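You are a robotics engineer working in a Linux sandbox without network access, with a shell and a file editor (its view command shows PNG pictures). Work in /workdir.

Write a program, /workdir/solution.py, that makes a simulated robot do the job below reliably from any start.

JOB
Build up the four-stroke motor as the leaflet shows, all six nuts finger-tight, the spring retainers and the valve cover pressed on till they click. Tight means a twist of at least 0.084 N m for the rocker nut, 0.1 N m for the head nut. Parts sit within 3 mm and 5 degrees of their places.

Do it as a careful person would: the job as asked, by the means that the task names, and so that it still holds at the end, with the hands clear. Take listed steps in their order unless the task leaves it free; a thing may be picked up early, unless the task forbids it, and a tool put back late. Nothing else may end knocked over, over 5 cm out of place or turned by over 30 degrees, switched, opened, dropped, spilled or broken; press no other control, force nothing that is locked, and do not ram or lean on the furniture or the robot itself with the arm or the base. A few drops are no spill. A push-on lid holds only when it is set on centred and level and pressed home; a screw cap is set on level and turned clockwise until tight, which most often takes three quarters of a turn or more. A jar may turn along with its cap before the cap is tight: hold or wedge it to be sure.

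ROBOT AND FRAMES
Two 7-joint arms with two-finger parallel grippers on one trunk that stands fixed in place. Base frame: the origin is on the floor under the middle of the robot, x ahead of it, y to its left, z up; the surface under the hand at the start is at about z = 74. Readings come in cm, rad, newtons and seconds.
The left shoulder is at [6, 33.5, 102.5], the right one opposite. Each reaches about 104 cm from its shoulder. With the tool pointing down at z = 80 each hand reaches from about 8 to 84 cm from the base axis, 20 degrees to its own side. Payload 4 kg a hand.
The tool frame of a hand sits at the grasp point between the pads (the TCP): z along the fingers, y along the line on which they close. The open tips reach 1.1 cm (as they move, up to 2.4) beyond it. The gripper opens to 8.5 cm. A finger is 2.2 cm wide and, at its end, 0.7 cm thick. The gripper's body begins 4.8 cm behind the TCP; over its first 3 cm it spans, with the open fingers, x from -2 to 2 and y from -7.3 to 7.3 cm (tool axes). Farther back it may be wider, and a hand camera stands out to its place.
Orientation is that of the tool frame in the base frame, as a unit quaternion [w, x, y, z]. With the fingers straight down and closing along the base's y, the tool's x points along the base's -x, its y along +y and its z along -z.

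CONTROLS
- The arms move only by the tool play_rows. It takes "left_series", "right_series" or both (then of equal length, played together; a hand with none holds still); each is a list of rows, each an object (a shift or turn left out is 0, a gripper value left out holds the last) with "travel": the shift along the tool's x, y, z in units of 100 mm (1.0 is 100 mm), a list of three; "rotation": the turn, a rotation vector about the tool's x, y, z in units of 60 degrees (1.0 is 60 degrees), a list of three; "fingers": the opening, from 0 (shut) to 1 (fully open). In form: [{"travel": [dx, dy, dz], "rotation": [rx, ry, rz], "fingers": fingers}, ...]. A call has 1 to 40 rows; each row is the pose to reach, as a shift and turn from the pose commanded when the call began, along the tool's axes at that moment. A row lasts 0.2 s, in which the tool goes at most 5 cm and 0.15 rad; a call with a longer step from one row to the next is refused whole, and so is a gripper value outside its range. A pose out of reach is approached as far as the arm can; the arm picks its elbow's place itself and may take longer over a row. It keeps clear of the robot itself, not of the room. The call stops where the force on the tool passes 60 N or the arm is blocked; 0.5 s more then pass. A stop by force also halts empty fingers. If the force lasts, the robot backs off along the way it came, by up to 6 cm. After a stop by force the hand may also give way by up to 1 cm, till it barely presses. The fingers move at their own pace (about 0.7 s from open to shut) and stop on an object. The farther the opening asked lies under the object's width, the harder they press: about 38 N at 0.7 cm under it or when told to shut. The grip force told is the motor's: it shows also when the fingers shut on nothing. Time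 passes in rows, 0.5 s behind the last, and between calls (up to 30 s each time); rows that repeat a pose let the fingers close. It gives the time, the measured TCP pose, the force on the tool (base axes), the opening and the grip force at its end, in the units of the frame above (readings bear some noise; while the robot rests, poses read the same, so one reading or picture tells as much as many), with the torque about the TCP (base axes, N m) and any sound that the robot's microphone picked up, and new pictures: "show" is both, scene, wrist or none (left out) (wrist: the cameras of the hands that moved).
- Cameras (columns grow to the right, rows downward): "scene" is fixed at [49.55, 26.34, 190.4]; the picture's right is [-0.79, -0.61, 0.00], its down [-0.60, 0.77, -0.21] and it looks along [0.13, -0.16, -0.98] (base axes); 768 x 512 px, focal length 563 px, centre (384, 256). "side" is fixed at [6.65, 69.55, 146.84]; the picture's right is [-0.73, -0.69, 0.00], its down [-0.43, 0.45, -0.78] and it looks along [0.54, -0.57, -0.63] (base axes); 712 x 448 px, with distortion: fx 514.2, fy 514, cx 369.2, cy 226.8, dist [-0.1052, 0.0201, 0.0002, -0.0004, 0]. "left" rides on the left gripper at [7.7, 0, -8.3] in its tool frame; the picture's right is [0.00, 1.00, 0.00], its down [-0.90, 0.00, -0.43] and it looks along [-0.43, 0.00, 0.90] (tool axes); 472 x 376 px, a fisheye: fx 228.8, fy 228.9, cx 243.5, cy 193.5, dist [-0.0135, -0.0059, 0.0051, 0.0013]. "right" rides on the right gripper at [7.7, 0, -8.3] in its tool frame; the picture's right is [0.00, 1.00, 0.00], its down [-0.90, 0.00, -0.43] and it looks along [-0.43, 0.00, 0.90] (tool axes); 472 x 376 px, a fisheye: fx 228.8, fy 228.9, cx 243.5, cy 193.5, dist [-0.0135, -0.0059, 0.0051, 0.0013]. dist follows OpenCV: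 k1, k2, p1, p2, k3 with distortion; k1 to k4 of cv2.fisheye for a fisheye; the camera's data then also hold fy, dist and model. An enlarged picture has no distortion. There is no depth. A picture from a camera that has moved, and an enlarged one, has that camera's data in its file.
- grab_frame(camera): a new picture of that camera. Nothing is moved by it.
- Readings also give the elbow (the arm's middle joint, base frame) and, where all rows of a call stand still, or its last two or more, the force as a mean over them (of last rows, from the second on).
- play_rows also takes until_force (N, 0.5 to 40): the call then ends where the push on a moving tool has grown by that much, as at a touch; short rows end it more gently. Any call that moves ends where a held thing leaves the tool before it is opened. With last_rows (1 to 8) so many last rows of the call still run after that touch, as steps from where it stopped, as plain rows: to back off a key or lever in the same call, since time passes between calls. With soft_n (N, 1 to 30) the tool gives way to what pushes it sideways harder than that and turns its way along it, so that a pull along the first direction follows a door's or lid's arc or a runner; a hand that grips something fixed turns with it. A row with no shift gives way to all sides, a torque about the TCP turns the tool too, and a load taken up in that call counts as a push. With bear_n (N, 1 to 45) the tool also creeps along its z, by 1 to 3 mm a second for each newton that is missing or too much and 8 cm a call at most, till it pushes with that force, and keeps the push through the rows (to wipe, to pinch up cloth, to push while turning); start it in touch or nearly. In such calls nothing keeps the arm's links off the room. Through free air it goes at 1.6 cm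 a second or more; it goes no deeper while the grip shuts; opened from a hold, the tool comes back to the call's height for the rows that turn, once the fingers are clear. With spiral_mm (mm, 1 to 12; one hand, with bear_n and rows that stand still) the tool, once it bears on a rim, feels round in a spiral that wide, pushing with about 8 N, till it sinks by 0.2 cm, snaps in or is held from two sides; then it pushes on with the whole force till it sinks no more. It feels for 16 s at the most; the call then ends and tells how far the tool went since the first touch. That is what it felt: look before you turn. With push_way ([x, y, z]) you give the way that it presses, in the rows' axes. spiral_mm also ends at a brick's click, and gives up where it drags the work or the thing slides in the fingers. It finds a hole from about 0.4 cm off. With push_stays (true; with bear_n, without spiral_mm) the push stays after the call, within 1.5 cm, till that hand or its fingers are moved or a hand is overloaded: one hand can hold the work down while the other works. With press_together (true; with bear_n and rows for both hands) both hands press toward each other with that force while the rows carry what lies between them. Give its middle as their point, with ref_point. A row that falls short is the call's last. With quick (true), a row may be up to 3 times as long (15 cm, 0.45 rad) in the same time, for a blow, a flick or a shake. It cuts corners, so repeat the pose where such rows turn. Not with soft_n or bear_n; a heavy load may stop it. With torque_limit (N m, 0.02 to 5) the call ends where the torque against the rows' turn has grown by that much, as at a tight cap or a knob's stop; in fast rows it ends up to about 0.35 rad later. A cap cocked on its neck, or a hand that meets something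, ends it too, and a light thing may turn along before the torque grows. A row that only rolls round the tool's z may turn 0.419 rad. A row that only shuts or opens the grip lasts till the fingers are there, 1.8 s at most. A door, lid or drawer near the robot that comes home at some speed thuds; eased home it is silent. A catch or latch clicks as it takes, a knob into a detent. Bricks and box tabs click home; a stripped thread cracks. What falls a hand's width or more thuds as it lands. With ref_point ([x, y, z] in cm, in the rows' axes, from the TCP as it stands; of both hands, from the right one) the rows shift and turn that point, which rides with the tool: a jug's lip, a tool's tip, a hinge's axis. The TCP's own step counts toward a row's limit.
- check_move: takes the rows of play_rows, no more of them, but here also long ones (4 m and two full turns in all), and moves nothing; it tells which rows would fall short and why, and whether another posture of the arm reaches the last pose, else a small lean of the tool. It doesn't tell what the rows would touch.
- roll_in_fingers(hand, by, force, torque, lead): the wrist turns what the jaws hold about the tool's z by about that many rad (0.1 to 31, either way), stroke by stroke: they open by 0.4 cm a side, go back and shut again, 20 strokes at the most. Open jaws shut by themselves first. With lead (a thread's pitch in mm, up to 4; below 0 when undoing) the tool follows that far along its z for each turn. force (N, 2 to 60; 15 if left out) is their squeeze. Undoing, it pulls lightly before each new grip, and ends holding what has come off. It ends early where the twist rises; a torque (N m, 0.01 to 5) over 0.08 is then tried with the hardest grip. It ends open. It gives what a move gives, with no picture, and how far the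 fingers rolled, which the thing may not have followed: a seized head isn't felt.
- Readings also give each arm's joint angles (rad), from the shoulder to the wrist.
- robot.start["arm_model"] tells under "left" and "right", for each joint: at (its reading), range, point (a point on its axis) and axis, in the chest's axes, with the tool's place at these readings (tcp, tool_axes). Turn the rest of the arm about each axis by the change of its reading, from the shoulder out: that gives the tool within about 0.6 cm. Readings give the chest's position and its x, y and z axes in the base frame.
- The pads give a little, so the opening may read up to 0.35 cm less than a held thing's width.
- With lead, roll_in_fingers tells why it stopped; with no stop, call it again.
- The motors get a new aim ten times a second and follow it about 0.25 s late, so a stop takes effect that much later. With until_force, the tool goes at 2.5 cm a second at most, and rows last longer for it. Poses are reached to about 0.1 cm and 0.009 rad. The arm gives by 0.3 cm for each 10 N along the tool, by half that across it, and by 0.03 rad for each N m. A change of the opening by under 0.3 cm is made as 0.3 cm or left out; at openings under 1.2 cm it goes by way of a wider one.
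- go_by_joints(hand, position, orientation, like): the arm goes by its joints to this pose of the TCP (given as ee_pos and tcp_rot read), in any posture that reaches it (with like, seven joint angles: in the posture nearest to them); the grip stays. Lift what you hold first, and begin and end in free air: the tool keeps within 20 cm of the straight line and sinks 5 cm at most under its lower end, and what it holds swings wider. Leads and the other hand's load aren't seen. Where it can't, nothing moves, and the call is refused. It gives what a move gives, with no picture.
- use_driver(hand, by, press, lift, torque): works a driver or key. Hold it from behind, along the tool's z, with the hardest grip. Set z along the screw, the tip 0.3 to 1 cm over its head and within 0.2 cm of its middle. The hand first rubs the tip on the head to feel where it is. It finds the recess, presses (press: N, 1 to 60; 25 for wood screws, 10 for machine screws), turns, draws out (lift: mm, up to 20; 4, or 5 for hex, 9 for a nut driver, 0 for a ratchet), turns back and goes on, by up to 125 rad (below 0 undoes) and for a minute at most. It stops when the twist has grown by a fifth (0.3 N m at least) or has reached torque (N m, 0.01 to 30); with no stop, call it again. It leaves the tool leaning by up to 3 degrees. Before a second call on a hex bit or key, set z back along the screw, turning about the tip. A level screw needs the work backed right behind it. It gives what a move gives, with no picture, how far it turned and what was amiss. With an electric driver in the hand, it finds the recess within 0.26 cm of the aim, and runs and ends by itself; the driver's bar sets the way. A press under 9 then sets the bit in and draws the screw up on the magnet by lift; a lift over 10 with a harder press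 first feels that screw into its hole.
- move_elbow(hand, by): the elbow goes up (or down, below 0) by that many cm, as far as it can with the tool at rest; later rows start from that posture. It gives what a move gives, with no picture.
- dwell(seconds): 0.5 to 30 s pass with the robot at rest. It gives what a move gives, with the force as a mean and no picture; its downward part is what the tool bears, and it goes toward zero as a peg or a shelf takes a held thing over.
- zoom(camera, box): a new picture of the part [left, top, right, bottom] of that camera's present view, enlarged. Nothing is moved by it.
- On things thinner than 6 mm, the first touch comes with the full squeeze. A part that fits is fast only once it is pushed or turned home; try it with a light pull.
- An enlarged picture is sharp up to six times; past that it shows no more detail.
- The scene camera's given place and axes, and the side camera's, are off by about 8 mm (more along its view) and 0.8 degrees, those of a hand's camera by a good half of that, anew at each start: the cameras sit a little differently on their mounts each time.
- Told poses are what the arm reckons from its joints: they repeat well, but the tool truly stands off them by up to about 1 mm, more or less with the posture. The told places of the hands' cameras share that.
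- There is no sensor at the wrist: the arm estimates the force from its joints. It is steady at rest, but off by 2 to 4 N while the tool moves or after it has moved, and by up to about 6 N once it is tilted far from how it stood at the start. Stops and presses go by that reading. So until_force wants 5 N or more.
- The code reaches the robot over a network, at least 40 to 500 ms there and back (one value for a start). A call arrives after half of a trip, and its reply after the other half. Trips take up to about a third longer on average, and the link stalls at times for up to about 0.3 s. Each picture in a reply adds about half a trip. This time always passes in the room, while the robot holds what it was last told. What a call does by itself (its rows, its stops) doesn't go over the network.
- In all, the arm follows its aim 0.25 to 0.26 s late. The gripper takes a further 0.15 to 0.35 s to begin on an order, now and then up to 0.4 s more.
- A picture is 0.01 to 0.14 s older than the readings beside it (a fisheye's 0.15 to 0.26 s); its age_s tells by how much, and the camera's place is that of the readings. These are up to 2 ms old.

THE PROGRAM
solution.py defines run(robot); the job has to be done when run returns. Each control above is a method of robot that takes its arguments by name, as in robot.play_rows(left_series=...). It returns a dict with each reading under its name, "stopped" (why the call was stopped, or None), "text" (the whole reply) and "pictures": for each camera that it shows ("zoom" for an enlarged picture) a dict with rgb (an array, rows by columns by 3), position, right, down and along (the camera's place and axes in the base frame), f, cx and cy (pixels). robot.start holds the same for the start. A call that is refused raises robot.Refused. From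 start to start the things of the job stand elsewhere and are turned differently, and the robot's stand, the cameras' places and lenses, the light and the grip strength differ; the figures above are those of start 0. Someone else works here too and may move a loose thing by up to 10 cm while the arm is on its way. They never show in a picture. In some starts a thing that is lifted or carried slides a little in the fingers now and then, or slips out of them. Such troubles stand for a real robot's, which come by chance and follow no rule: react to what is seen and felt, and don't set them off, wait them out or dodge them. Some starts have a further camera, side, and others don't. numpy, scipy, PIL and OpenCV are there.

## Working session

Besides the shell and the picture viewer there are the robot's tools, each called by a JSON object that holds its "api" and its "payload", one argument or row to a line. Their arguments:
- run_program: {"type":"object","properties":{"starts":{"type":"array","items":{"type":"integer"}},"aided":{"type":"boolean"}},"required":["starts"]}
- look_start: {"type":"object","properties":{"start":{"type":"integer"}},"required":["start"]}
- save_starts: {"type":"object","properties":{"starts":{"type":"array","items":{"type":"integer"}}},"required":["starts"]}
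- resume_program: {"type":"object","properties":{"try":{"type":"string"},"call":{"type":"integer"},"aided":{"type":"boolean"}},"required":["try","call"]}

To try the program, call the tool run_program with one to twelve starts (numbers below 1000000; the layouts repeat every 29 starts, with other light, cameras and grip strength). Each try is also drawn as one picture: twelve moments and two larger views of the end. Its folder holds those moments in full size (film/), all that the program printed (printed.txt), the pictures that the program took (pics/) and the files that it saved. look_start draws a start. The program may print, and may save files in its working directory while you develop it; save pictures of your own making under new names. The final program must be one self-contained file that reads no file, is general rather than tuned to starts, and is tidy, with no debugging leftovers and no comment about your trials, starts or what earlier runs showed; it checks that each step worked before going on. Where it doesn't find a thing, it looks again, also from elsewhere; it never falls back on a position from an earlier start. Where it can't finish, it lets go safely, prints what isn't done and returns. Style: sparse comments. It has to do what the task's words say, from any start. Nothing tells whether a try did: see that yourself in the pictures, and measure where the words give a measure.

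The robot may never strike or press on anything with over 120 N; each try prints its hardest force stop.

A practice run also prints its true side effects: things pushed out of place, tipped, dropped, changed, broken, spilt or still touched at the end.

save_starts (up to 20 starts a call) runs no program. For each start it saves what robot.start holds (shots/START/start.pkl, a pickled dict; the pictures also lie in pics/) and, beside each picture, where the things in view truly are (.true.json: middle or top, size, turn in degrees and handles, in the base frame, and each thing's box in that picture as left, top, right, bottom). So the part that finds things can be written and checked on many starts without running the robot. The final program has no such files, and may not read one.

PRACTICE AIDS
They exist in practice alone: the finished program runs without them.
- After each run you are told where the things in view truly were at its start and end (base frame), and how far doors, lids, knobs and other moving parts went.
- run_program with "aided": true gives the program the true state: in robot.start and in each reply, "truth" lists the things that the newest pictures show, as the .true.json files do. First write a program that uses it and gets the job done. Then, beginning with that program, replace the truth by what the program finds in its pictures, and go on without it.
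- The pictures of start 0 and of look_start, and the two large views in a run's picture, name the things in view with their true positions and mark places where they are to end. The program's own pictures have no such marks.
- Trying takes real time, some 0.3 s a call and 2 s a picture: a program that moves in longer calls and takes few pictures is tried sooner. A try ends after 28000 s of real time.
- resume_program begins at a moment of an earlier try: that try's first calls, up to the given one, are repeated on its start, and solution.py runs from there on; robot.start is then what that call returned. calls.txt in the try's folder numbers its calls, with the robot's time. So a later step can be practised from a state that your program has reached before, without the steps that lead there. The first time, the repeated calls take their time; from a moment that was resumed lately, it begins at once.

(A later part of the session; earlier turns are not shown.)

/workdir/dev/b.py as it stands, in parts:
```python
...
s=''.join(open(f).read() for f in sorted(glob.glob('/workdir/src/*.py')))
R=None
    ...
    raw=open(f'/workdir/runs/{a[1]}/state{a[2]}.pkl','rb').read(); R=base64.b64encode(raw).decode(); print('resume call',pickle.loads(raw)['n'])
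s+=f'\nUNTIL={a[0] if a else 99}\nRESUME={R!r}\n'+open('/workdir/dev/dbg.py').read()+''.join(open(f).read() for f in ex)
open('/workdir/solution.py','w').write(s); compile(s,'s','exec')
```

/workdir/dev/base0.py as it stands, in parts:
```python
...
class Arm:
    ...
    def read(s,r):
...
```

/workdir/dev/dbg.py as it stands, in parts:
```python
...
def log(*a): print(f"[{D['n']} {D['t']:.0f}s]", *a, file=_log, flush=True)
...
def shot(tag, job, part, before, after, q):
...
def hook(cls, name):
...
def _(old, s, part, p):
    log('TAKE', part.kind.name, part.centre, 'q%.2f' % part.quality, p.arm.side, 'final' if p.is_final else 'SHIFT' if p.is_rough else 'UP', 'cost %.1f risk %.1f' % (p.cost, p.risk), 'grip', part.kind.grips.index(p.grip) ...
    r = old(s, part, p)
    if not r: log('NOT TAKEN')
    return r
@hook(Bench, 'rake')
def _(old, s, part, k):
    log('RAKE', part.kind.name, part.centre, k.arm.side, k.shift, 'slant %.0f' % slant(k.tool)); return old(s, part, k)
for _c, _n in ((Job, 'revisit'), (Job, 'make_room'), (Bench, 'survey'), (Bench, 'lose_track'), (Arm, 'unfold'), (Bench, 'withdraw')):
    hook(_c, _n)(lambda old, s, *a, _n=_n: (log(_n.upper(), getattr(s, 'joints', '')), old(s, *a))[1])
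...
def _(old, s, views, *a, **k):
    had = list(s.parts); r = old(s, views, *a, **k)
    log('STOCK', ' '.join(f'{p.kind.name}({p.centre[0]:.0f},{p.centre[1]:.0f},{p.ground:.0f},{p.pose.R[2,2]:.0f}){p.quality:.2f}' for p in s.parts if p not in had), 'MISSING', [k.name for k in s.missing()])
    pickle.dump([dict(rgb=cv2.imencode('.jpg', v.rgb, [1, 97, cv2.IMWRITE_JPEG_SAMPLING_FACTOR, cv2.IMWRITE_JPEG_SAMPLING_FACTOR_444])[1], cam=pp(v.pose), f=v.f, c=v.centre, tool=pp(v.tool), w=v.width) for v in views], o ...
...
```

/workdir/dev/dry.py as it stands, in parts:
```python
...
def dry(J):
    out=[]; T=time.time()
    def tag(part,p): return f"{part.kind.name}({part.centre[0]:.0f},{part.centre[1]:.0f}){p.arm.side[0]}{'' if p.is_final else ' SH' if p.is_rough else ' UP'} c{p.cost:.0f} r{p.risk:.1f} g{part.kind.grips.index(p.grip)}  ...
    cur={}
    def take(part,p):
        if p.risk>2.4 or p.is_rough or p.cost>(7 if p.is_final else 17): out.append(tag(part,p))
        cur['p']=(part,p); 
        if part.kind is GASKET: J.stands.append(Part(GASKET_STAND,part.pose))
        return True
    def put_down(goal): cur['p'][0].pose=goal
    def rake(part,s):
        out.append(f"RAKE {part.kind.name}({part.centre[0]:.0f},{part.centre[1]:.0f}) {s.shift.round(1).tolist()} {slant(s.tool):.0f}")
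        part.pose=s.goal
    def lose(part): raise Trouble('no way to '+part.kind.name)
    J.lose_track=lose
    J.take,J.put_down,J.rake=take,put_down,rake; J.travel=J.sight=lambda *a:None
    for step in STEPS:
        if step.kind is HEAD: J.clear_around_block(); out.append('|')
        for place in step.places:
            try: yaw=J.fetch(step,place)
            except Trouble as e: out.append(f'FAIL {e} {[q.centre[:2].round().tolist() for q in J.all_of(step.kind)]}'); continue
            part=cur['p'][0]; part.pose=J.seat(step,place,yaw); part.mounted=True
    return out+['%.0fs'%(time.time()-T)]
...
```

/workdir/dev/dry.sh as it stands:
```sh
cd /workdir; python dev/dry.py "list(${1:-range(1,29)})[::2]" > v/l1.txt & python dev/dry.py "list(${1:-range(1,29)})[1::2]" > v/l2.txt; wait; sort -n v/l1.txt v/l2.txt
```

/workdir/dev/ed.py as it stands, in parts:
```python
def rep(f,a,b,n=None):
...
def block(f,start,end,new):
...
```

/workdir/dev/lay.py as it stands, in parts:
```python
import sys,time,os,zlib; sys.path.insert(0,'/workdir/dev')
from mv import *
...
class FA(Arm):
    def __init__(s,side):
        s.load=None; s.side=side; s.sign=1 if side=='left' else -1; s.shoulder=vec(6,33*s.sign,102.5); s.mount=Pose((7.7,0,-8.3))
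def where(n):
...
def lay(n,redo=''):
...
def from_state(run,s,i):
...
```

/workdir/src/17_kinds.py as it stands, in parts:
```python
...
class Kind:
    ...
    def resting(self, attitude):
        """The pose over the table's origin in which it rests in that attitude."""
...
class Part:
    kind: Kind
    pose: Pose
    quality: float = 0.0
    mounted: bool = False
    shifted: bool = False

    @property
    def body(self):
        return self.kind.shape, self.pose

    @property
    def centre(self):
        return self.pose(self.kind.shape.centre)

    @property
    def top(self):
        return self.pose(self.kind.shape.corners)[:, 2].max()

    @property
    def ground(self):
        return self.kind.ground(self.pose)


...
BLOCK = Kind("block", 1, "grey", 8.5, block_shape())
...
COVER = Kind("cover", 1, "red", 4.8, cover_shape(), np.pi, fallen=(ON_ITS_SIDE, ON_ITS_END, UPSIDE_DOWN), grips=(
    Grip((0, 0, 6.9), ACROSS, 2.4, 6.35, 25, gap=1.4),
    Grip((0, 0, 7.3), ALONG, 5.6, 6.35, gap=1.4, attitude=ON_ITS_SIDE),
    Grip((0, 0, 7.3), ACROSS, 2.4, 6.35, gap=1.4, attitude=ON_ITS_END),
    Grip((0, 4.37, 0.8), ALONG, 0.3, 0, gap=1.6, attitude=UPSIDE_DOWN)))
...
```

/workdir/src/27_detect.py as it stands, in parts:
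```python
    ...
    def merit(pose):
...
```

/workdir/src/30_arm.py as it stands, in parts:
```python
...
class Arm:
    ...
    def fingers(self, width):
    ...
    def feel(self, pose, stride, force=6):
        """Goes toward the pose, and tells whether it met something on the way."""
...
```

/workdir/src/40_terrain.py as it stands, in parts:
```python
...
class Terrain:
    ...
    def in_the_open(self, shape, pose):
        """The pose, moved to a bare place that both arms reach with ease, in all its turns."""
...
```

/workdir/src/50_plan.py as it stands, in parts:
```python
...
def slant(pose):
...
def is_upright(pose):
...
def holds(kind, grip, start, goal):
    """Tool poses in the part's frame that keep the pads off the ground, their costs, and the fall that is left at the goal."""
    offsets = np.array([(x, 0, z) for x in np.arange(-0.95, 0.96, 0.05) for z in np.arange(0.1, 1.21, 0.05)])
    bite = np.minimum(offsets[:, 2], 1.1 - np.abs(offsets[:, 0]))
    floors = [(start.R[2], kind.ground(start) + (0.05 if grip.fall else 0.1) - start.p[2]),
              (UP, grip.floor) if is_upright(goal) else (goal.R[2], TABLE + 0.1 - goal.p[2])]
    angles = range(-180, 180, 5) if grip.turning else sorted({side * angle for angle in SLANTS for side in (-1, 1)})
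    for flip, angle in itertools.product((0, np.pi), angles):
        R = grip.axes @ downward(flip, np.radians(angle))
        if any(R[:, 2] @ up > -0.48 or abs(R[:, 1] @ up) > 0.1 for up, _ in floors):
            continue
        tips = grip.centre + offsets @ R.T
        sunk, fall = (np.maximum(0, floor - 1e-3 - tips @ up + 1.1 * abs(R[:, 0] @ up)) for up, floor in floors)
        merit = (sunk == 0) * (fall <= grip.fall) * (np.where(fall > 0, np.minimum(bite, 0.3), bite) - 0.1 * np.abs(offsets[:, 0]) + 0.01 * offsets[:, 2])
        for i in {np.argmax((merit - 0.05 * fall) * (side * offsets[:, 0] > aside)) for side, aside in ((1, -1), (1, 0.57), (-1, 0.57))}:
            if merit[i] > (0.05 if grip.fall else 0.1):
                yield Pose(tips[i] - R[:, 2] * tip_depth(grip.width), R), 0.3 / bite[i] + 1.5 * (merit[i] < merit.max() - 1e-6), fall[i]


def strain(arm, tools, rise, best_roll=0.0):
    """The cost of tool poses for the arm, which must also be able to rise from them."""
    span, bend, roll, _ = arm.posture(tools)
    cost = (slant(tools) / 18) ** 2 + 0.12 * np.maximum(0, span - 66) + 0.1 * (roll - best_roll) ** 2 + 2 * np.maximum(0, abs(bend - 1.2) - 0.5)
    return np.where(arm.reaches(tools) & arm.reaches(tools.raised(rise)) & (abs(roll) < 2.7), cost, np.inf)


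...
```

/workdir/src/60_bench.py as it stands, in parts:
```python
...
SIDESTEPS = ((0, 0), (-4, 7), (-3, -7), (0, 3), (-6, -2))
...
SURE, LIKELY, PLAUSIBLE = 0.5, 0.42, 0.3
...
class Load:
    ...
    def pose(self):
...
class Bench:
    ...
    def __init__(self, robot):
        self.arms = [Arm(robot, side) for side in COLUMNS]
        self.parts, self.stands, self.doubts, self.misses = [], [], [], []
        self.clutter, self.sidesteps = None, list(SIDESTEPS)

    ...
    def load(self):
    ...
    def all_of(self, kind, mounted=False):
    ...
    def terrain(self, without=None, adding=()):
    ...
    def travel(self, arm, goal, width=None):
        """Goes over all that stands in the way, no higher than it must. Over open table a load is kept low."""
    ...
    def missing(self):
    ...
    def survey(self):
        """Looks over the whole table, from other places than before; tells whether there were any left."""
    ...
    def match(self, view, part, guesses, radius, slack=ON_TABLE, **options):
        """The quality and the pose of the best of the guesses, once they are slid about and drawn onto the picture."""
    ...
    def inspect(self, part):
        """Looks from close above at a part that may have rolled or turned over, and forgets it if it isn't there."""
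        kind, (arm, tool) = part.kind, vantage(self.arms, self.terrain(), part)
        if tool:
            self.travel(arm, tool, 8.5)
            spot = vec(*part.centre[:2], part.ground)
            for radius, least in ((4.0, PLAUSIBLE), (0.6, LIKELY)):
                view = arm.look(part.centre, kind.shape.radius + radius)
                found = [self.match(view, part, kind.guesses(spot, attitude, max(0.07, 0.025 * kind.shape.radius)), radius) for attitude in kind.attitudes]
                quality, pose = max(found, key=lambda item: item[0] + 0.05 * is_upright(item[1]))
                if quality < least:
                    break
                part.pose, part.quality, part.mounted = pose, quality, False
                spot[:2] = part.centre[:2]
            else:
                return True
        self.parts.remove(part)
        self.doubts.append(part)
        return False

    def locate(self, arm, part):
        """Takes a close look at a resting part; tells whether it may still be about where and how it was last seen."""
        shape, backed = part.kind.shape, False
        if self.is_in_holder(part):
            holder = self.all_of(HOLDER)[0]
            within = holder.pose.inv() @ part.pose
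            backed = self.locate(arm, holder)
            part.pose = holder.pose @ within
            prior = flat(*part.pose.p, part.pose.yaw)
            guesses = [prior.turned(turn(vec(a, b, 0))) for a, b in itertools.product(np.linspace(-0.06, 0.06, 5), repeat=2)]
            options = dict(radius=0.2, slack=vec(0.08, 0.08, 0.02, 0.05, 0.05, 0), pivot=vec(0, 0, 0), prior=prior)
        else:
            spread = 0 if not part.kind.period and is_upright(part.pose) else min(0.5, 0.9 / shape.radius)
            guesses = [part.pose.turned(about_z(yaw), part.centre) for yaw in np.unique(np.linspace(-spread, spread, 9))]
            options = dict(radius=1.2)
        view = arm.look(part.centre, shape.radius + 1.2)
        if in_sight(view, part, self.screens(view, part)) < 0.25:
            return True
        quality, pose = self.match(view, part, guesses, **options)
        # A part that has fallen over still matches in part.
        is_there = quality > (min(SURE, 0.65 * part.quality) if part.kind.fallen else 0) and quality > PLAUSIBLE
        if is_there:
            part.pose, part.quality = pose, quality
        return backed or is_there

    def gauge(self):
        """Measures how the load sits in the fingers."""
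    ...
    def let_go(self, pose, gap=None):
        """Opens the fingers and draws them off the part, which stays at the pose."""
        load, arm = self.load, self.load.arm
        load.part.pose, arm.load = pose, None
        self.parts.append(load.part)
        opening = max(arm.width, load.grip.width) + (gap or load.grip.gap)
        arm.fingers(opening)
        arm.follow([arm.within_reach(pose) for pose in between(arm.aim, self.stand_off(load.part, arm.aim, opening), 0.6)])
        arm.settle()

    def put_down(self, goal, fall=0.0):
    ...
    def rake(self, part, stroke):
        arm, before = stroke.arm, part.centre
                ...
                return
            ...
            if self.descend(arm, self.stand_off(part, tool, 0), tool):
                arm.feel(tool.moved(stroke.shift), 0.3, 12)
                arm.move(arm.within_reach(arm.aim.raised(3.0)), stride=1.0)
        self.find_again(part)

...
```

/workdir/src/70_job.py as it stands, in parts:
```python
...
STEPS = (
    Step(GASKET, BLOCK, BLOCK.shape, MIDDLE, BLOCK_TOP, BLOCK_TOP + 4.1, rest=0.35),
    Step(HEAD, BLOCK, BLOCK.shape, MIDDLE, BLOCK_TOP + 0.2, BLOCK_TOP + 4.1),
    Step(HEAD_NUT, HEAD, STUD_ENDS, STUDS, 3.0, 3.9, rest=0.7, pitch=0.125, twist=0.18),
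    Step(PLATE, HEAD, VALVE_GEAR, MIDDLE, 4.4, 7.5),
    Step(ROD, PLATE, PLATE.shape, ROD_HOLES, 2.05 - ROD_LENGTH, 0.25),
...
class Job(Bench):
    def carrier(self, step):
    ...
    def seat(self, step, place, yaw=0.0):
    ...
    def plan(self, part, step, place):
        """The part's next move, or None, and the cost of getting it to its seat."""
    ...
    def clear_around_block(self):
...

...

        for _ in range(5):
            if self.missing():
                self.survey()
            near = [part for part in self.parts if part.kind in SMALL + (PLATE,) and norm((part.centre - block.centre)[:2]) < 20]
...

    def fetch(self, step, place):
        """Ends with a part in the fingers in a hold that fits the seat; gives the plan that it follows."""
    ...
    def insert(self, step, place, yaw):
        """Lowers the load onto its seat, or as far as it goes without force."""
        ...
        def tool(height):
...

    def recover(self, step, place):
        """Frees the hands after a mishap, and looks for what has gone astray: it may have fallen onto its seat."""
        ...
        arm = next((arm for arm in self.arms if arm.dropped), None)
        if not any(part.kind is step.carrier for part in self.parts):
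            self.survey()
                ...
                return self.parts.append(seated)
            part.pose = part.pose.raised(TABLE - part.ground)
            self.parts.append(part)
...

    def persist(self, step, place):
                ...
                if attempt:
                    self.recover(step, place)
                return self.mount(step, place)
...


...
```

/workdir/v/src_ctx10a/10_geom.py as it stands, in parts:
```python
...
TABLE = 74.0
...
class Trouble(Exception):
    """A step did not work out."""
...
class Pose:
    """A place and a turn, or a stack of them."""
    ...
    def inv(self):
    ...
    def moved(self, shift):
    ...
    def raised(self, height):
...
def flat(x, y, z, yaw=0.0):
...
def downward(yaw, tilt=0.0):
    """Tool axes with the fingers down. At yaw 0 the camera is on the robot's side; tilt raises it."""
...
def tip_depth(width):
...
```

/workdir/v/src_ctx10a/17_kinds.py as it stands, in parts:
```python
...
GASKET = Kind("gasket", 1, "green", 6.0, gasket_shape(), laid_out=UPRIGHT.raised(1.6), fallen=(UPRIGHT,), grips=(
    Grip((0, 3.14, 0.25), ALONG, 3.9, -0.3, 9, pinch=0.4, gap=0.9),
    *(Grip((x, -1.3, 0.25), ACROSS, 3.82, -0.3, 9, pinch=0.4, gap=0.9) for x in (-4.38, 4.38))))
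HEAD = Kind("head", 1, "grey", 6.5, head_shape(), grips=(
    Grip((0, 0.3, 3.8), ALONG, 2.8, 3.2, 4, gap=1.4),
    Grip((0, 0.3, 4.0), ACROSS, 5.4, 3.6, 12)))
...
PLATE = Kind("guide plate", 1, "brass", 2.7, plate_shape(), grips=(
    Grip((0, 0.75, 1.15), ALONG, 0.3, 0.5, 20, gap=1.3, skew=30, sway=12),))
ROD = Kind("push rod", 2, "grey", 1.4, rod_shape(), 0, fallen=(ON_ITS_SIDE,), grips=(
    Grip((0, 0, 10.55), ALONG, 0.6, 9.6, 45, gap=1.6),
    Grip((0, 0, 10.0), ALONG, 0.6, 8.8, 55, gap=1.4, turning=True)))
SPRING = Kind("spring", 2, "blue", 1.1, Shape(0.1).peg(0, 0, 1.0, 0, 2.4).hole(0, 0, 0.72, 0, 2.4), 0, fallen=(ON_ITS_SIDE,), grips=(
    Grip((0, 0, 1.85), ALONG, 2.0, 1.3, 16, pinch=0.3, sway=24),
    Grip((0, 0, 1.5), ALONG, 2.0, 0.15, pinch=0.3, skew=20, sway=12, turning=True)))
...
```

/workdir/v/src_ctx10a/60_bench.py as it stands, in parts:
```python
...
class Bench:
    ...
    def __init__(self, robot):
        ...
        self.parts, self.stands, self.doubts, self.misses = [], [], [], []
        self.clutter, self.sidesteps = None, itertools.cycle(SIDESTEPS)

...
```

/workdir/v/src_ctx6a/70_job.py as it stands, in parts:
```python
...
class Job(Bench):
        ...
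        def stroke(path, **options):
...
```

```bash
cd /workdir && cat > /tmp/e.py <<'EOF'
import sys; sys.path.insert(0,'/workdir/dev')
from ed import *
f='50_plan.py'
block(f,'        merit = (sunk == 0)','def strain','''        merit = np.where(fall > 0, np.minimum(bite, 0.3), bite) - 0.1 * np.abs(offsets[:, 0]) + 0.01 * offsets[:, 2] - 0.03 * fall
        merit *= (sunk == 0) & (fall <= grip.fall)
        for i in {np.argmax(merit * (side * offsets[:, 0] > aside)) for side, aside in ((1, -1), (1, 0.57), (-1, 0.57))}:
            if merit[i] > (0.01 if grip.fall else 0.1):
                yield Pose(tips[i] - R[:, 2] * tip_depth(grip.width), R), 0.3 / bite[i] + 1.5 * (merit[i] < merit.max() - 1e-6), fall[i]


''')
rep('17_kinds.py','    shifted: bool = False\n','    shifted: bool = False\n    inspected: bool = False\n')
f='60_bench.py'
rep(f,'part.pose, part.quality, part.mounted = pose, quality, False','part.pose, part.quality, part.inspected = pose, quality, True')
rep(f,'((4.0, PLAUSIBLE), (0.6, LIKELY))','((np.clip(1.2 * kind.shape.radius, 4, 6.5), PLAUSIBLE), (0.6, LIKELY))')
rep(f,'''        # A part that has fallen over still matches in part.
        is_there = quality > (min(SURE, 0.65 * part.quality) if part.kind.fallen else 0) and quality > PLAUSIBLE
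''','''        # A part that has fallen over still gives a fair match.
        is_there = quality > (SURE if part.kind.fallen and not part.inspected else PLAUSIBLE)
''')
rep(f,'load.part.pose, arm.load = pose, None','load.part.pose, load.part.inspected, arm.load = pose, False, None')
rep(f,'''                arm.feel(tool.moved(stroke.shift), 0.3, 12)
''','''                arm.feel(tool.moved(stroke.shift), 0.3, 12)
                part.pose = part.pose.moved((arm.pose.p - tool.p) * (1, 1, 0))
''')
f='70_job.py'
rep(f,'''            if self.missing():
                self.survey()''','''            if any(kind.grips for kind in self.missing()):
                self.survey()''')
rep(f,'def recover(self, step, place):','def recover(self, step, place, attempt):')
rep(f,'self.recover(step, place)','self.recover(step, place, attempt)')
rep(f,'if not any(part.kind is step.carrier for part in self.parts):','if not self.all_of(BLOCK) or not arm and attempt % 3 == 2:')
rep(f,'part.pose = part.pose.raised(TABLE - part.ground)','part.pose = flat(*part.centre[:2], TABLE) @ part.kind.resting(part.kind.laid_out)')
import re
def sub(f,a,b): s=open(f).read(); assert a in s,a; open(f,'w').write(s.replace(a,b))
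sub('dev/dbg.py',"(Bench, 'lose_track')","(Bench, 'find_again')")
sub('dev/dbg.py',"@hook(Bench, 'rake')",'''@hook(Bench, 'match')
def _(old, s, view, part, *a, **k):
    r = old(s, view, part, *a, **k); D.setdefault('m', []).append(r[0]); return r
@hook(Bench, 'inspect')
def _(old, s, part):
    b, v, D['m'] = part.pose, D['view'], []; r = old(s, part)
    if D['view'] is not v: shot('inspect', s, part, b, part.pose, round(float(part.quality), 2) if r else -1)
    log('   INSPECTED', part.kind.name, r, 'up %.1f' % part.pose.R[2, 2], np.round(D['m'], 2)); D['up'] = is_upright(part.pose) or not r; return r
@hook(Bench, 'rake')''')
sub('dev/dbg.py',"'cost %.1f risk %.1f' % (p.cost, p.risk)","'cost %.1f risk %.1f fall %.1f' % (p.cost, p.risk, p.fall)")
sub('dev/dbg.py',"log('STOCK',","log('STOCK', 'sidesteps', len(s.sidesteps),")
sub('dev/dry.py','J.lose_track=lose','J.survey=lambda:False; J.find_again=lambda p:None')
sub('dev/dry.py','def put_down(goal)','def put_down(goal,fall=0)')
sub('dev/dry.py','try: yaw=J.fetch(step,place)','try: yaw=(J.carrier(step).pose.inv()@J.fetch(step,place).goal).yaw')
sub('dev/lay.py','s.load=None;','s.load=None; s.time=0; s.clicked=False; s.pose=s.home=Pose();')
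sub('dev/lay.py','itertools.cycle(SIDESTEPS)','list(SIDESTEPS)')
EOF
python /tmp/e.py && cat > dev/fl.py <<'EOF'
from lay import *
J=from_state(34,60,17); ALL=[p for p in J.parts if p.kind is not COVER]
for si,step in enumerate(STEPS):
    k=step.kind
    if si<2 or si%2!=int(sys.argv[1]): continue
    J.parts=[p for p in ALL if not p.mounted or p.kind in [s.kind for s in STEPS[:si]]]
    for att in k.attitudes:
      for yaw in (0.4,2.5):
        if is_upright(att): continue
        part=Part(k,flat(46,-6,TABLE,yaw)@k.resting(att),0.8); J.parts.append(part); t=time.time()
        p,c=J.plan(part,step,step.places[0]); J.parts.remove(part)
        if p:
            tip=p.hold.inv()(p.grip.centre); cam=lambda T:'hi' if T.R[2,0]>0 else 'lo'
        print(k.name,att.R[2].round(1),p and f"c{c:.1f} {'rough' if p.is_rough else 'final' if p.is_final else 'up'} g{k.grips.index(p.grip)} {slant(p.start@p.grasp):.0f}{cam(p.start@p.grasp)}/{slant(p.goal@p.hold):.0f} fall {p.fall:.2f} x{tip[0]:.2f} t{tip_depth(p.grip.width)-tip[2]:.2f}",'%.1fs'%(time.time()-t),flush=True)
EOF
(python dev/fl.py 0 > v/l1.txt 2>&1 & python dev/fl.py 1 > v/l2.txt 2>&1; wait); cat v/l1.txt v/l2.txt; grep -a -h '\] locate' runs/03[0-4]_start*/log.txt | grep -a -o 'locate [a-z ]* q 0\.[0-9]*' | awk '{q=$NF; $NF=""; if(q<0.56) a[$0]=a[$0]" "q; n[$0]++} END{for(k in n) print k,n[k],substr(a[k],1,150)}'
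```

```text
head nut [-1.   0.  -0.1] c17.7 up g1 42hi/55 fall 0.33 x-0.50 t0.30 0.3s
head nut [-1.   0.  -0.1] c16.4 up g1 47hi/50 fall 0.31 x-0.55 t0.30 0.2s
head nut [-0.  0. -1.] c14.0 up g2 40hi/50 fall 0.00 x0.50 t0.40 0.2s
head nut [-0.  0. -1.] c14.0 up g2 40hi/50 fall 0.00 x0.50 t0.40 0.2s
push rod [-1.  0.  0.] c20.9 rough g1 0lo/0 fall 0.01 x-0.00 t0.20 0.7s
push rod [-1.  0.  0.] c20.9 rough g1 0lo/0 fall 0.01 x-0.00 t0.20 0.5s
retainer [-1.  0.  0.] c15.4 up g2 40hi/50 fall 0.83 x-0.00 t0.30 0.2s
retainer [-1.  0.  0.] c14.2 up g2 45hi/45 fall 0.82 x-0.05 t0.30 0.2s
retainer [-0.  0. -1.] c20.3 up g3 55hi/55 fall 0.72 x-0.80 t0.25 0.1s
retainer [-0.  0. -1.] c20.3 up g3 55hi/55 fall 0.72 x-0.80 t0.25 0.1s
rocker nut [-1.  0.  0.] c17.3 rough g1 0lo/0 fall 0.00 x-0.00 t0.55 0.6s
rocker nut [-1.  0.  0.] c15.2 up g1 45hi/45 fall 0.00 x-0.50 t0.15 0.1s
rocker nut [-0.  0. -1.] c14.1 up g3 40hi/50 fall 0.00 x0.70 t0.35 0.2s
rocker nut [-0.  0. -1.] c14.1 up g3 40hi/50 fall 0.00 x0.70 t0.35 0.1s
spring [-1.  0.  0.] c14.5 up g1 35hi/55 fall 0.00 x-0.15 t0.40 0.3s
spring [-1.  0.  0.] c13.9 up g1 45hi/45 fall 0.00 x-0.35 t0.45 0.2s
rocker [-1.  0.  0.] c14.3 up g2 40hi/50 fall 0.98 x-0.00 t0.30 0.2s
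rocker [-1.  0.  0.] c14.2 up g2 45hi/45 fall 0.94 x-0.00 t0.30 0.2s
rocker [-0.  0. -1.] c14.1 up g3 45hi/45 fall 0.00 x-0.00 t0.30 0.2s
rocker [-0.  0. -1.] c14.2 up g3 45hi/45 fall 0.00 x-0.00 t0.30 0.2s
cover [-1.  0.  0.] c16.1 rough g1 0lo/0 fall 0.00 x-0.00 t1.20 0.6s
cover [-1.  0.  0.] c13.7 up g1 45hi/45 fall 0.00 x0.45 t0.65 0.2s
cover [ 0. -1.  0.] c13.6 up g2 45hi/45 fall 0.00 x0.45 t0.65 0.2s
cover [ 0. -1.  0.] c13.5 up g2 45hi/45 fall 0.00 x0.45 t0.65 0.3s
cover [-0.  0. -1.] c13.3 up g3 45hi/45 fall 0.00 x-0.00 t1.20 0.4s
cover [-0.  0. -1.] c13.4 up g3 45hi/45 fall 0.00 x-0.00 t1.20 0.3s
locate head nut q  133  0.54 0.52 0.51 0.51 0.52 0.5 0.38
locate cover q  23  0.32 0.3
locate rod holder q  46  0.51 0.55
locate retainer q  85  0.31 0.3 0.31 0.31 0.3 0.32 0.34 0.3 0.36 0.37 0.38
locate rocker nut q  136  0.33 0.44 0.37 0.4 0.43 0.31 0.34 0.33 0.31 0.5 0.35
locate rocker q  77  0.47 0.5 0.53 0.3 0.36 0.37 0.38 0.33
locate push rod q  45  0.31 0.51 0.53 0.44 0.52 0.54 0.55
locate head q  25 
locate guide plate q  29  0.38
locate spring q  63  0.4
locate gasket q  25 
```

```bash
cd /workdir && cat > /tmp/e.py <<'EOF'
import sys; sys.path.insert(0,'/workdir/dev')
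from ed import *
rep('50_plan.py','R[:, 2] @ up > -0.48 or abs','R[:, 2] @ up > -0.48 or R[:, 0] @ up < -0.78 or abs')
EOF
python /tmp/e.py; cat > dev/drop.py <<'EOF'
SKIP = (3, 4, 5, 8, 10, 12, 14, 16)
DROPS = {}
class Done(BaseException): pass
@hook(Job, 'fetch')
def _(old, s, step, place):
    plan = old(s, step, place); k = step.kind; n = DROPS.get(k, 0); load = s.load; arm = load.arm
    rng = np.random.default_rng(D['n'])
    spot = s.terrain().in_the_open(k.shape, load.pose)[0]
    if k not in (GASKET, HEAD, PLATE) and (n == 0 or n < 3 and D.get('up') and k is not SPRING):
        DROPS[k] = n + 1
        tool = Pose((*spot(k.shape.centre)[:2], TABLE), downward(np.pi + rng.uniform(-.8, .8), rng.uniform(.5, .9) * (k is not ROD)))
        tool = tool.raised(TABLE + rng.uniform(4, 7) - (tool @ load.hold.inv())(k.shape.corners)[:, 2].min())
        s.travel(arm, tool); arm.dropped, arm.load = replace(load.part, pose=load.pose), None
        arm.fingers(arm.width + 2.5); log('FORCED DROP', k.name, arm.dropped.centre); raise Trouble('forced drop')
    if step.pitch:
        s.travel(arm, (s.seat(step, place, (s.carrier(step).pose.inv() @ plan.goal).yaw) @ load.hold).raised(3)); s.gauge()
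        s.put_down(load.part.pose); raise Done()
    return plan
@hook(Job, 'persist')
def _(old, s, *a):
    try: return old(s, *a)
    except Done: pass
EOF
bash dev/dry.sh "[1,14]" | cut -c1-900; python dev/b.py 99 dev/drop.py
```

```text
1 rocker(64,-15)r SH c5 r1.6 g0 s17/16; retainer(75,-1)r SH c9 r6.0 g1 s8/7; retainer(62,7)l SH c4 r1.0 g1 s6/6; |; head nut(75,6)l SH c4 r1.0 g0 s12/12; head nut(77,-22)r SH c6 r2.5 g0 s20/20; spring(76,-28)r SH c5 r1.0 g0 s20/20; rocker(78,-10)r SH c7 r2.2 g0 s20/20; rocker nut(71,-44)r SH c1 r0.0 g1 s0/0; rocker nut(55,5)r SH c1 r0.0 g2 s0/0; 67s
14 retainer(76,3)l SH c5 r2.5 g1 s7/8; |; push rod(76,-33)r c7 r0.0 g0 s20/20; retainer(85,-33)r SH c5 r1.0 g1 s20/20; rocker nut(70,-21)r SH c1 r0.0 g2 s5/5; rocker nut(71,18)l SH c4 r0.3 g2 s10/10; 36s
```

{"api": "run_program", "payload": {
  "starts": [1,8,10,11],
  "aided": true
}}

```text
start 1: the program ran to its end; ended at 1917 s after 902 calls; force stops 0; side effects: none; picture: runs/035_start1/film.png
truly, at the start (base frame, cm): head gasket middle [72.7, 15.9, 75.7], turned -89.0 degrees; cylinder head middle [43.8, 5.8, 77.7], turned -85.0 degrees; guide plate middle [61.3, 14.7, 74.8], turned 4.0 degrees; push rod middle [67.6, -21.6, 80.1], turned -76.0 degrees; blue valve spring middle [57.0, -33.4, 75.2], turned -12.0 degrees; rocker arm middle [78.0, -10.4, 74.6], turned -17.0 degrees; push rod middle [68.7, -26.4, 80.1], turned -76.0 degrees; blue valve spring middle [76.5, -27.8, 75.2], turned -50.0 degrees; rocker arm middle [64.1, -15.5, 74.6], turned 109.0 degrees; head nut middle [50.2, -38.1, 74.8], turned -43.0 degrees; head nut middle [77.2, -22.3, 74.8], turned 7.0 degrees; head nut middle [75.5, 5.7, 74.8], turned 55.0 degrees; head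 nut middle [53.5, -26.8, 74.8], turned 66.0 degrees; spring retainer middle [62.2, 7.6, 74.4], turned 2.0 degrees; spring retainer middle [75.0, -1.4, 74.4], turned -77.0 degrees; rocker nut middle [55.3, 5.5, 74.6], turned 104.0 degrees
truly, at the end (base frame, cm): head gasket middle [67.0, -3.0, 83.3], turned -89.0 degrees; cylinder head middle [65.3, -3.1, 87.1], turned -90.0 degrees; guide plate middle [68.2, -3.0, 88.6], turned -89.0 degrees; push rod middle [69.5, -1.0, 84.2], turned -69.0 degrees; blue valve spring middle [46.0, 14.0, 75.0], turned -155.0 degrees; rocker arm middle [66.9, -1.2, 90.4], turned -88.0 degrees; push rod middle [54.0, -3.0, 74.3], turned 8.0 degrees; blue valve spring middle [64.4, -1.2, 87.6], turned 117.0 degrees; rocker arm middle [40.7, -4.0, 74.6], turned 113.0 degrees; head nut middle [50.7, -1.9, 74.7], turned 146.0 degrees; head nut middle [77.2, -22.3, 74.8], turned 7.0 degrees; head nut middle [75.5, 5.7, 74.8], turned 55.0 degrees; head nut middle [53.5, -26.8, 74.8], turned 66.0 degrees; spring retainer middle [64.4, -1.2, 89.2], turned -120.0 degrees; spring retainer middle [47.3, 3.8, 74.4], turned -27.0 degrees; rocker nut middle [55.3, 5.5, 74.6], turned 104.0 degrees
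TROUBLE 245 forced drop
TROUBLE 303 the push rod slipped out
TROUBLE 344 forced drop
TROUBLE 376 the spring slipped out
TROUBLE 449 forced drop
TROUBLE 546 forced drop
TROUBLE 567 forced drop
TROUBLE 653 forced drop
TROUBLE 723 the cover slipped out
TROUBLE 746 forced drop
TROUBLE 770 forced drop
TROUBLE 835 the cover slipped out
TROUBLE 858 the cover slipped out

start 8: the program ran to its end; ended at 1757 s after 1353 calls; force stops 0; side effects: none; picture: runs/035_start8/film.png
truly, at the start (base frame, cm): head gasket middle [65.3, 23.7, 75.7], turned -97.0 degrees; cylinder head middle [35.1, 23.2, 77.7], turned -38.0 degrees; guide plate middle [49.6, 38.9, 74.8], turned 140.0 degrees; push rod middle [65.8, -16.3, 80.1], turned -89.0 degrees; blue valve spring middle [45.7, 2.9, 75.2], turned -124.0 degrees; rocker arm middle [52.7, -26.0, 74.6], turned 110.0 degrees; push rod middle [65.8, -21.2, 80.1], turned -89.0 degrees; blue valve spring middle [71.4, -17.9, 75.2], turned -47.0 degrees; rocker arm middle [45.6, -18.0, 74.6], turned 14.0 degrees; head nut middle [56.9, -10.1, 74.8], turned 83.0 degrees; head nut middle [52.0, 7.9, 74.8], turned -130.0 degrees; head nut middle [50.0, -9.5, 74.8], turned 3.0 degrees; head nut middle [76.9, -2.6, 74.8], turned -39.0 degrees; spring retainer middle [64.3, -5.6, 74.4], turned 35.0 degrees; spring retainer middle [71.3, -7.9, 74.4], turned 18.0 degrees; rocker nut middle [60.0, -24.8, 74.6], turned 132.0 degrees
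truly, at the end (base frame, cm): head gasket middle [62.1, 7.1, 83.3], turned -90.0 degrees; cylinder head middle [60.2, 6.9, 87.1], turned -90.0 degrees; guide plate middle [63.2, 6.9, 88.6], turned -90.0 degrees; push rod middle [64.5, 8.8, 84.2], turned -87.0 degrees; blue valve spring middle [59.4, 8.8, 87.6], turned -50.0 degrees; rocker arm middle [52.7, -26.0, 74.6], turned 110.0 degrees; push rod middle [44.1, 11.4, 74.3], turned -109.0 degrees; blue valve spring middle [71.4, -17.9, 75.2], turned -47.0 degrees; rocker arm middle [62.0, 8.9, 90.4], turned -90.0 degrees; head nut middle [52.8, -6.8, 74.7], turned 68.0 degrees; head nut middle [51.9, 8.2, 74.8], turned -129.0 degrees; head nut middle [52.0, 4.2, 74.8], turned -90.0 degrees; head nut middle [41.9, -5.9, 74.8], turned 51.0 degrees; spring retainer middle [59.3, 8.8, 89.2], turned 52.0 degrees; spring retainer middle [52.7, 6.4, 74.4], turned -35.0 degrees; rocker nut middle [37.9, 2.0, 74.9], turned 106.0 degrees
TROUBLE 189 forced drop
TROUBLE 209 forced drop
TROUBLE 268 forced drop
TROUBLE 350 forced drop
TROUBLE 393 forced drop
TROUBLE 435 forced drop
TROUBLE 456 forced drop
TROUBLE 475 forced drop
TROUBLE 562 forced drop
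TROUBLE 582 forced drop
TROUBLE 683 forced drop
TROUBLE 743 forced drop
TROUBLE 1316 the cover is nowhere to be seen
TROUBLE 1321 the cover is nowhere to be seen
TROUBLE 1326 the cover is nowhere to be seen
TROUBLE 1331 the cover is nowhere to be seen
TROUBLE 1336 the cover is nowhere to be seen
TROUBLE 1341 the cover is nowhere to be seen
TROUBLE 1346 the cover is nowhere to be seen
FAILED 17 Trouble('the cover is nowhere to be seen')

start 10: the program ran to its end; ended at 555 s after 391 calls; force stops 0; side effects: te retainer1 is still touched; picture: runs/035_start10/film.png
truly, at the start (base frame, cm): head gasket middle [69.2, 28.9, 75.7], turned -84.0 degrees; cylinder head middle [51.2, 33.3, 77.7], turned -143.0 degrees; guide plate middle [52.4, 53.2, 74.8], turned -57.0 degrees; push rod middle [73.9, -17.3, 80.1], turned -103.0 degrees; blue valve spring middle [59.5, 1.3, 75.2], turned 67.0 degrees; rocker arm middle [63.3, -3.8, 74.6], turned 93.0 degrees; push rod middle [72.9, -21.9, 80.1], turned -103.0 degrees; blue valve spring middle [70.2, -5.4, 75.2], turned 121.0 degrees; rocker arm middle [62.0, -18.2, 74.6], turned 18.0 degrees; head nut middle [73.3, 17.4, 74.8], turned -145.0 degrees; head nut middle [54.7, -2.1, 74.8], turned -156.0 degrees; head nut middle [49.1, 15.5, 74.8], turned -180.0 degrees; head nut middle [52.4, 6.1, 74.8], turned -149.0 degrees; spring retainer middle [53.3, 11.7, 74.4], turned 69.0 degrees; spring retainer middle [73.9, 2.5, 74.4], turned -32.0 degrees; rocker nut middle [61.3, -7.7, 74.6], turned 174.0 degrees
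truly, at the end (base frame, cm): head gasket middle [62.1, 12.1, 83.3], turned -90.0 degrees; cylinder head middle [60.4, 12.0, 87.1], turned -90.0 degrees; guide plate middle [63.3, 11.9, 88.6], turned -90.0 degrees; push rod middle [64.6, 13.9, 84.2], turned -117.0 degrees; blue valve spring middle [40.8, -7.5, 75.0], turned -84.0 degrees; rocker arm middle [63.3, -3.8, 74.6], turned 93.0 degrees; push rod middle [42.3, 1.7, 74.3], turned -119.0 degrees; blue valve spring middle [59.5, 13.9, 87.6], turned -109.0 degrees; rocker arm middle [62.0, -18.2, 74.6], turned 18.0 degrees; head nut middle [73.3, 17.4, 74.8], turned -146.0 degrees; head nut middle [49.8, -3.2, 74.7], turned -117.0 degrees; head nut middle [49.1, 15.5, 74.8], turned -180.0 degrees; head nut middle [52.4, 6.1, 74.8], turned -149.0 degrees; spring retainer middle [53.3, 11.7, 74.4], turned 69.0 degrees; spring retainer middle [54.7, 3.7, 87.7], turned 82.0 degrees; rocker nut middle [61.3, -7.7, 74.6], turned 174.0 degrees
TROUBLE 192 forced drop
TROUBLE 253 forced drop
TROUBLE 297 forced drop
TROUBLE 339 the left arm did not get through
FAILED 11 Trouble('the left arm did not get through')
Stopped: the left arm did not get through. Not done: retainer, retainer, rocker, rocker, rocker nut, rocker nut, cover.
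The hands could not be brought clear.

start 11: the program ran to its end; ended at 1181 s after 737 calls; force stops 0; side effects: none; picture: runs/035_start11/film.png
truly, at the start (base frame, cm): head gasket middle [69.7, 33.9, 75.7], turned -77.0 degrees; cylinder head middle [49.2, 36.4, 77.7], turned -108.0 degrees; guide plate middle [49.5, 53.8, 74.8], turned 40.0 degrees; push rod middle [78.3, -12.6, 80.1], turned -93.0 degrees; blue valve spring middle [65.3, 2.2, 75.2], turned -69.0 degrees; rocker arm middle [54.4, -18.7, 74.6], turned 93.0 degrees; push rod middle [78.0, -17.5, 80.1], turned -93.0 degrees; blue valve spring middle [44.8, 6.0, 75.2], turned 135.0 degrees; rocker arm middle [55.8, 19.2, 74.6], turned 177.0 degrees; head nut middle [64.4, 6.3, 74.8], turned -65.0 degrees; head nut middle [68.0, -20.5, 74.8], turned -79.0 degrees; head nut middle [59.2, 10.4, 74.8], turned 49.0 degrees; head nut middle [45.0, 1.3, 74.8], turned -167.0 degrees; spring retainer middle [44.5, -3.6, 74.4], turned -121.0 degrees; spring retainer middle [61.3, -9.4, 74.4], turned -89.0 degrees; rocker nut middle [75.0, -3.4, 74.6], turned 68.0 degrees
truly, at the end (base frame, cm): head gasket middle [67.0, 17.0, 83.3], turned -89.0 degrees; cylinder head middle [65.3, 16.9, 87.1], turned -90.0 degrees; guide plate middle [68.4, 16.9, 88.6], turned -90.0 degrees; push rod middle [69.6, 18.8, 84.2], turned -118.0 degrees; blue valve spring middle [64.5, 18.7, 87.6], turned 31.0 degrees; rocker arm middle [36.6, 13.7, 74.6], turned -99.0 degrees; push rod middle [33.8, -16.7, 74.3], turned 99.0 degrees; blue valve spring middle [52.3, 12.8, 75.0], turned -58.0 degrees; rocker arm middle [67.1, 18.7, 90.4], turned -89.0 degrees; head nut middle [56.9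, 3.0, 74.8], turned -70.0 degrees; head nut middle [68.0, -20.5, 74.8], turned -79.0 degrees; head nut middle [59.2, 10.4, 74.8], turned 49.0 degrees; head nut middle [45.0, 1.2, 74.8], turned -168.0 degrees; spring retainer middle [55.3, -7.8, 74.4], turned -135.0 degrees; spring retainer middle [64.4, 18.8, 89.2], turned -78.0 degrees; rocker nut middle [35.9, -2.0, 74.9], turned 45.0 degrees
TROUBLE 209 forced drop
TROUBLE 270 forced drop
TROUBLE 319 forced drop
TROUBLE 359 forced drop
TROUBLE 404 forced drop
TROUBLE 423 forced drop
TROUBLE 470 forced drop
TROUBLE 529 forced drop
TROUBLE 609 forced drop
TROUBLE 631 forced drop
```

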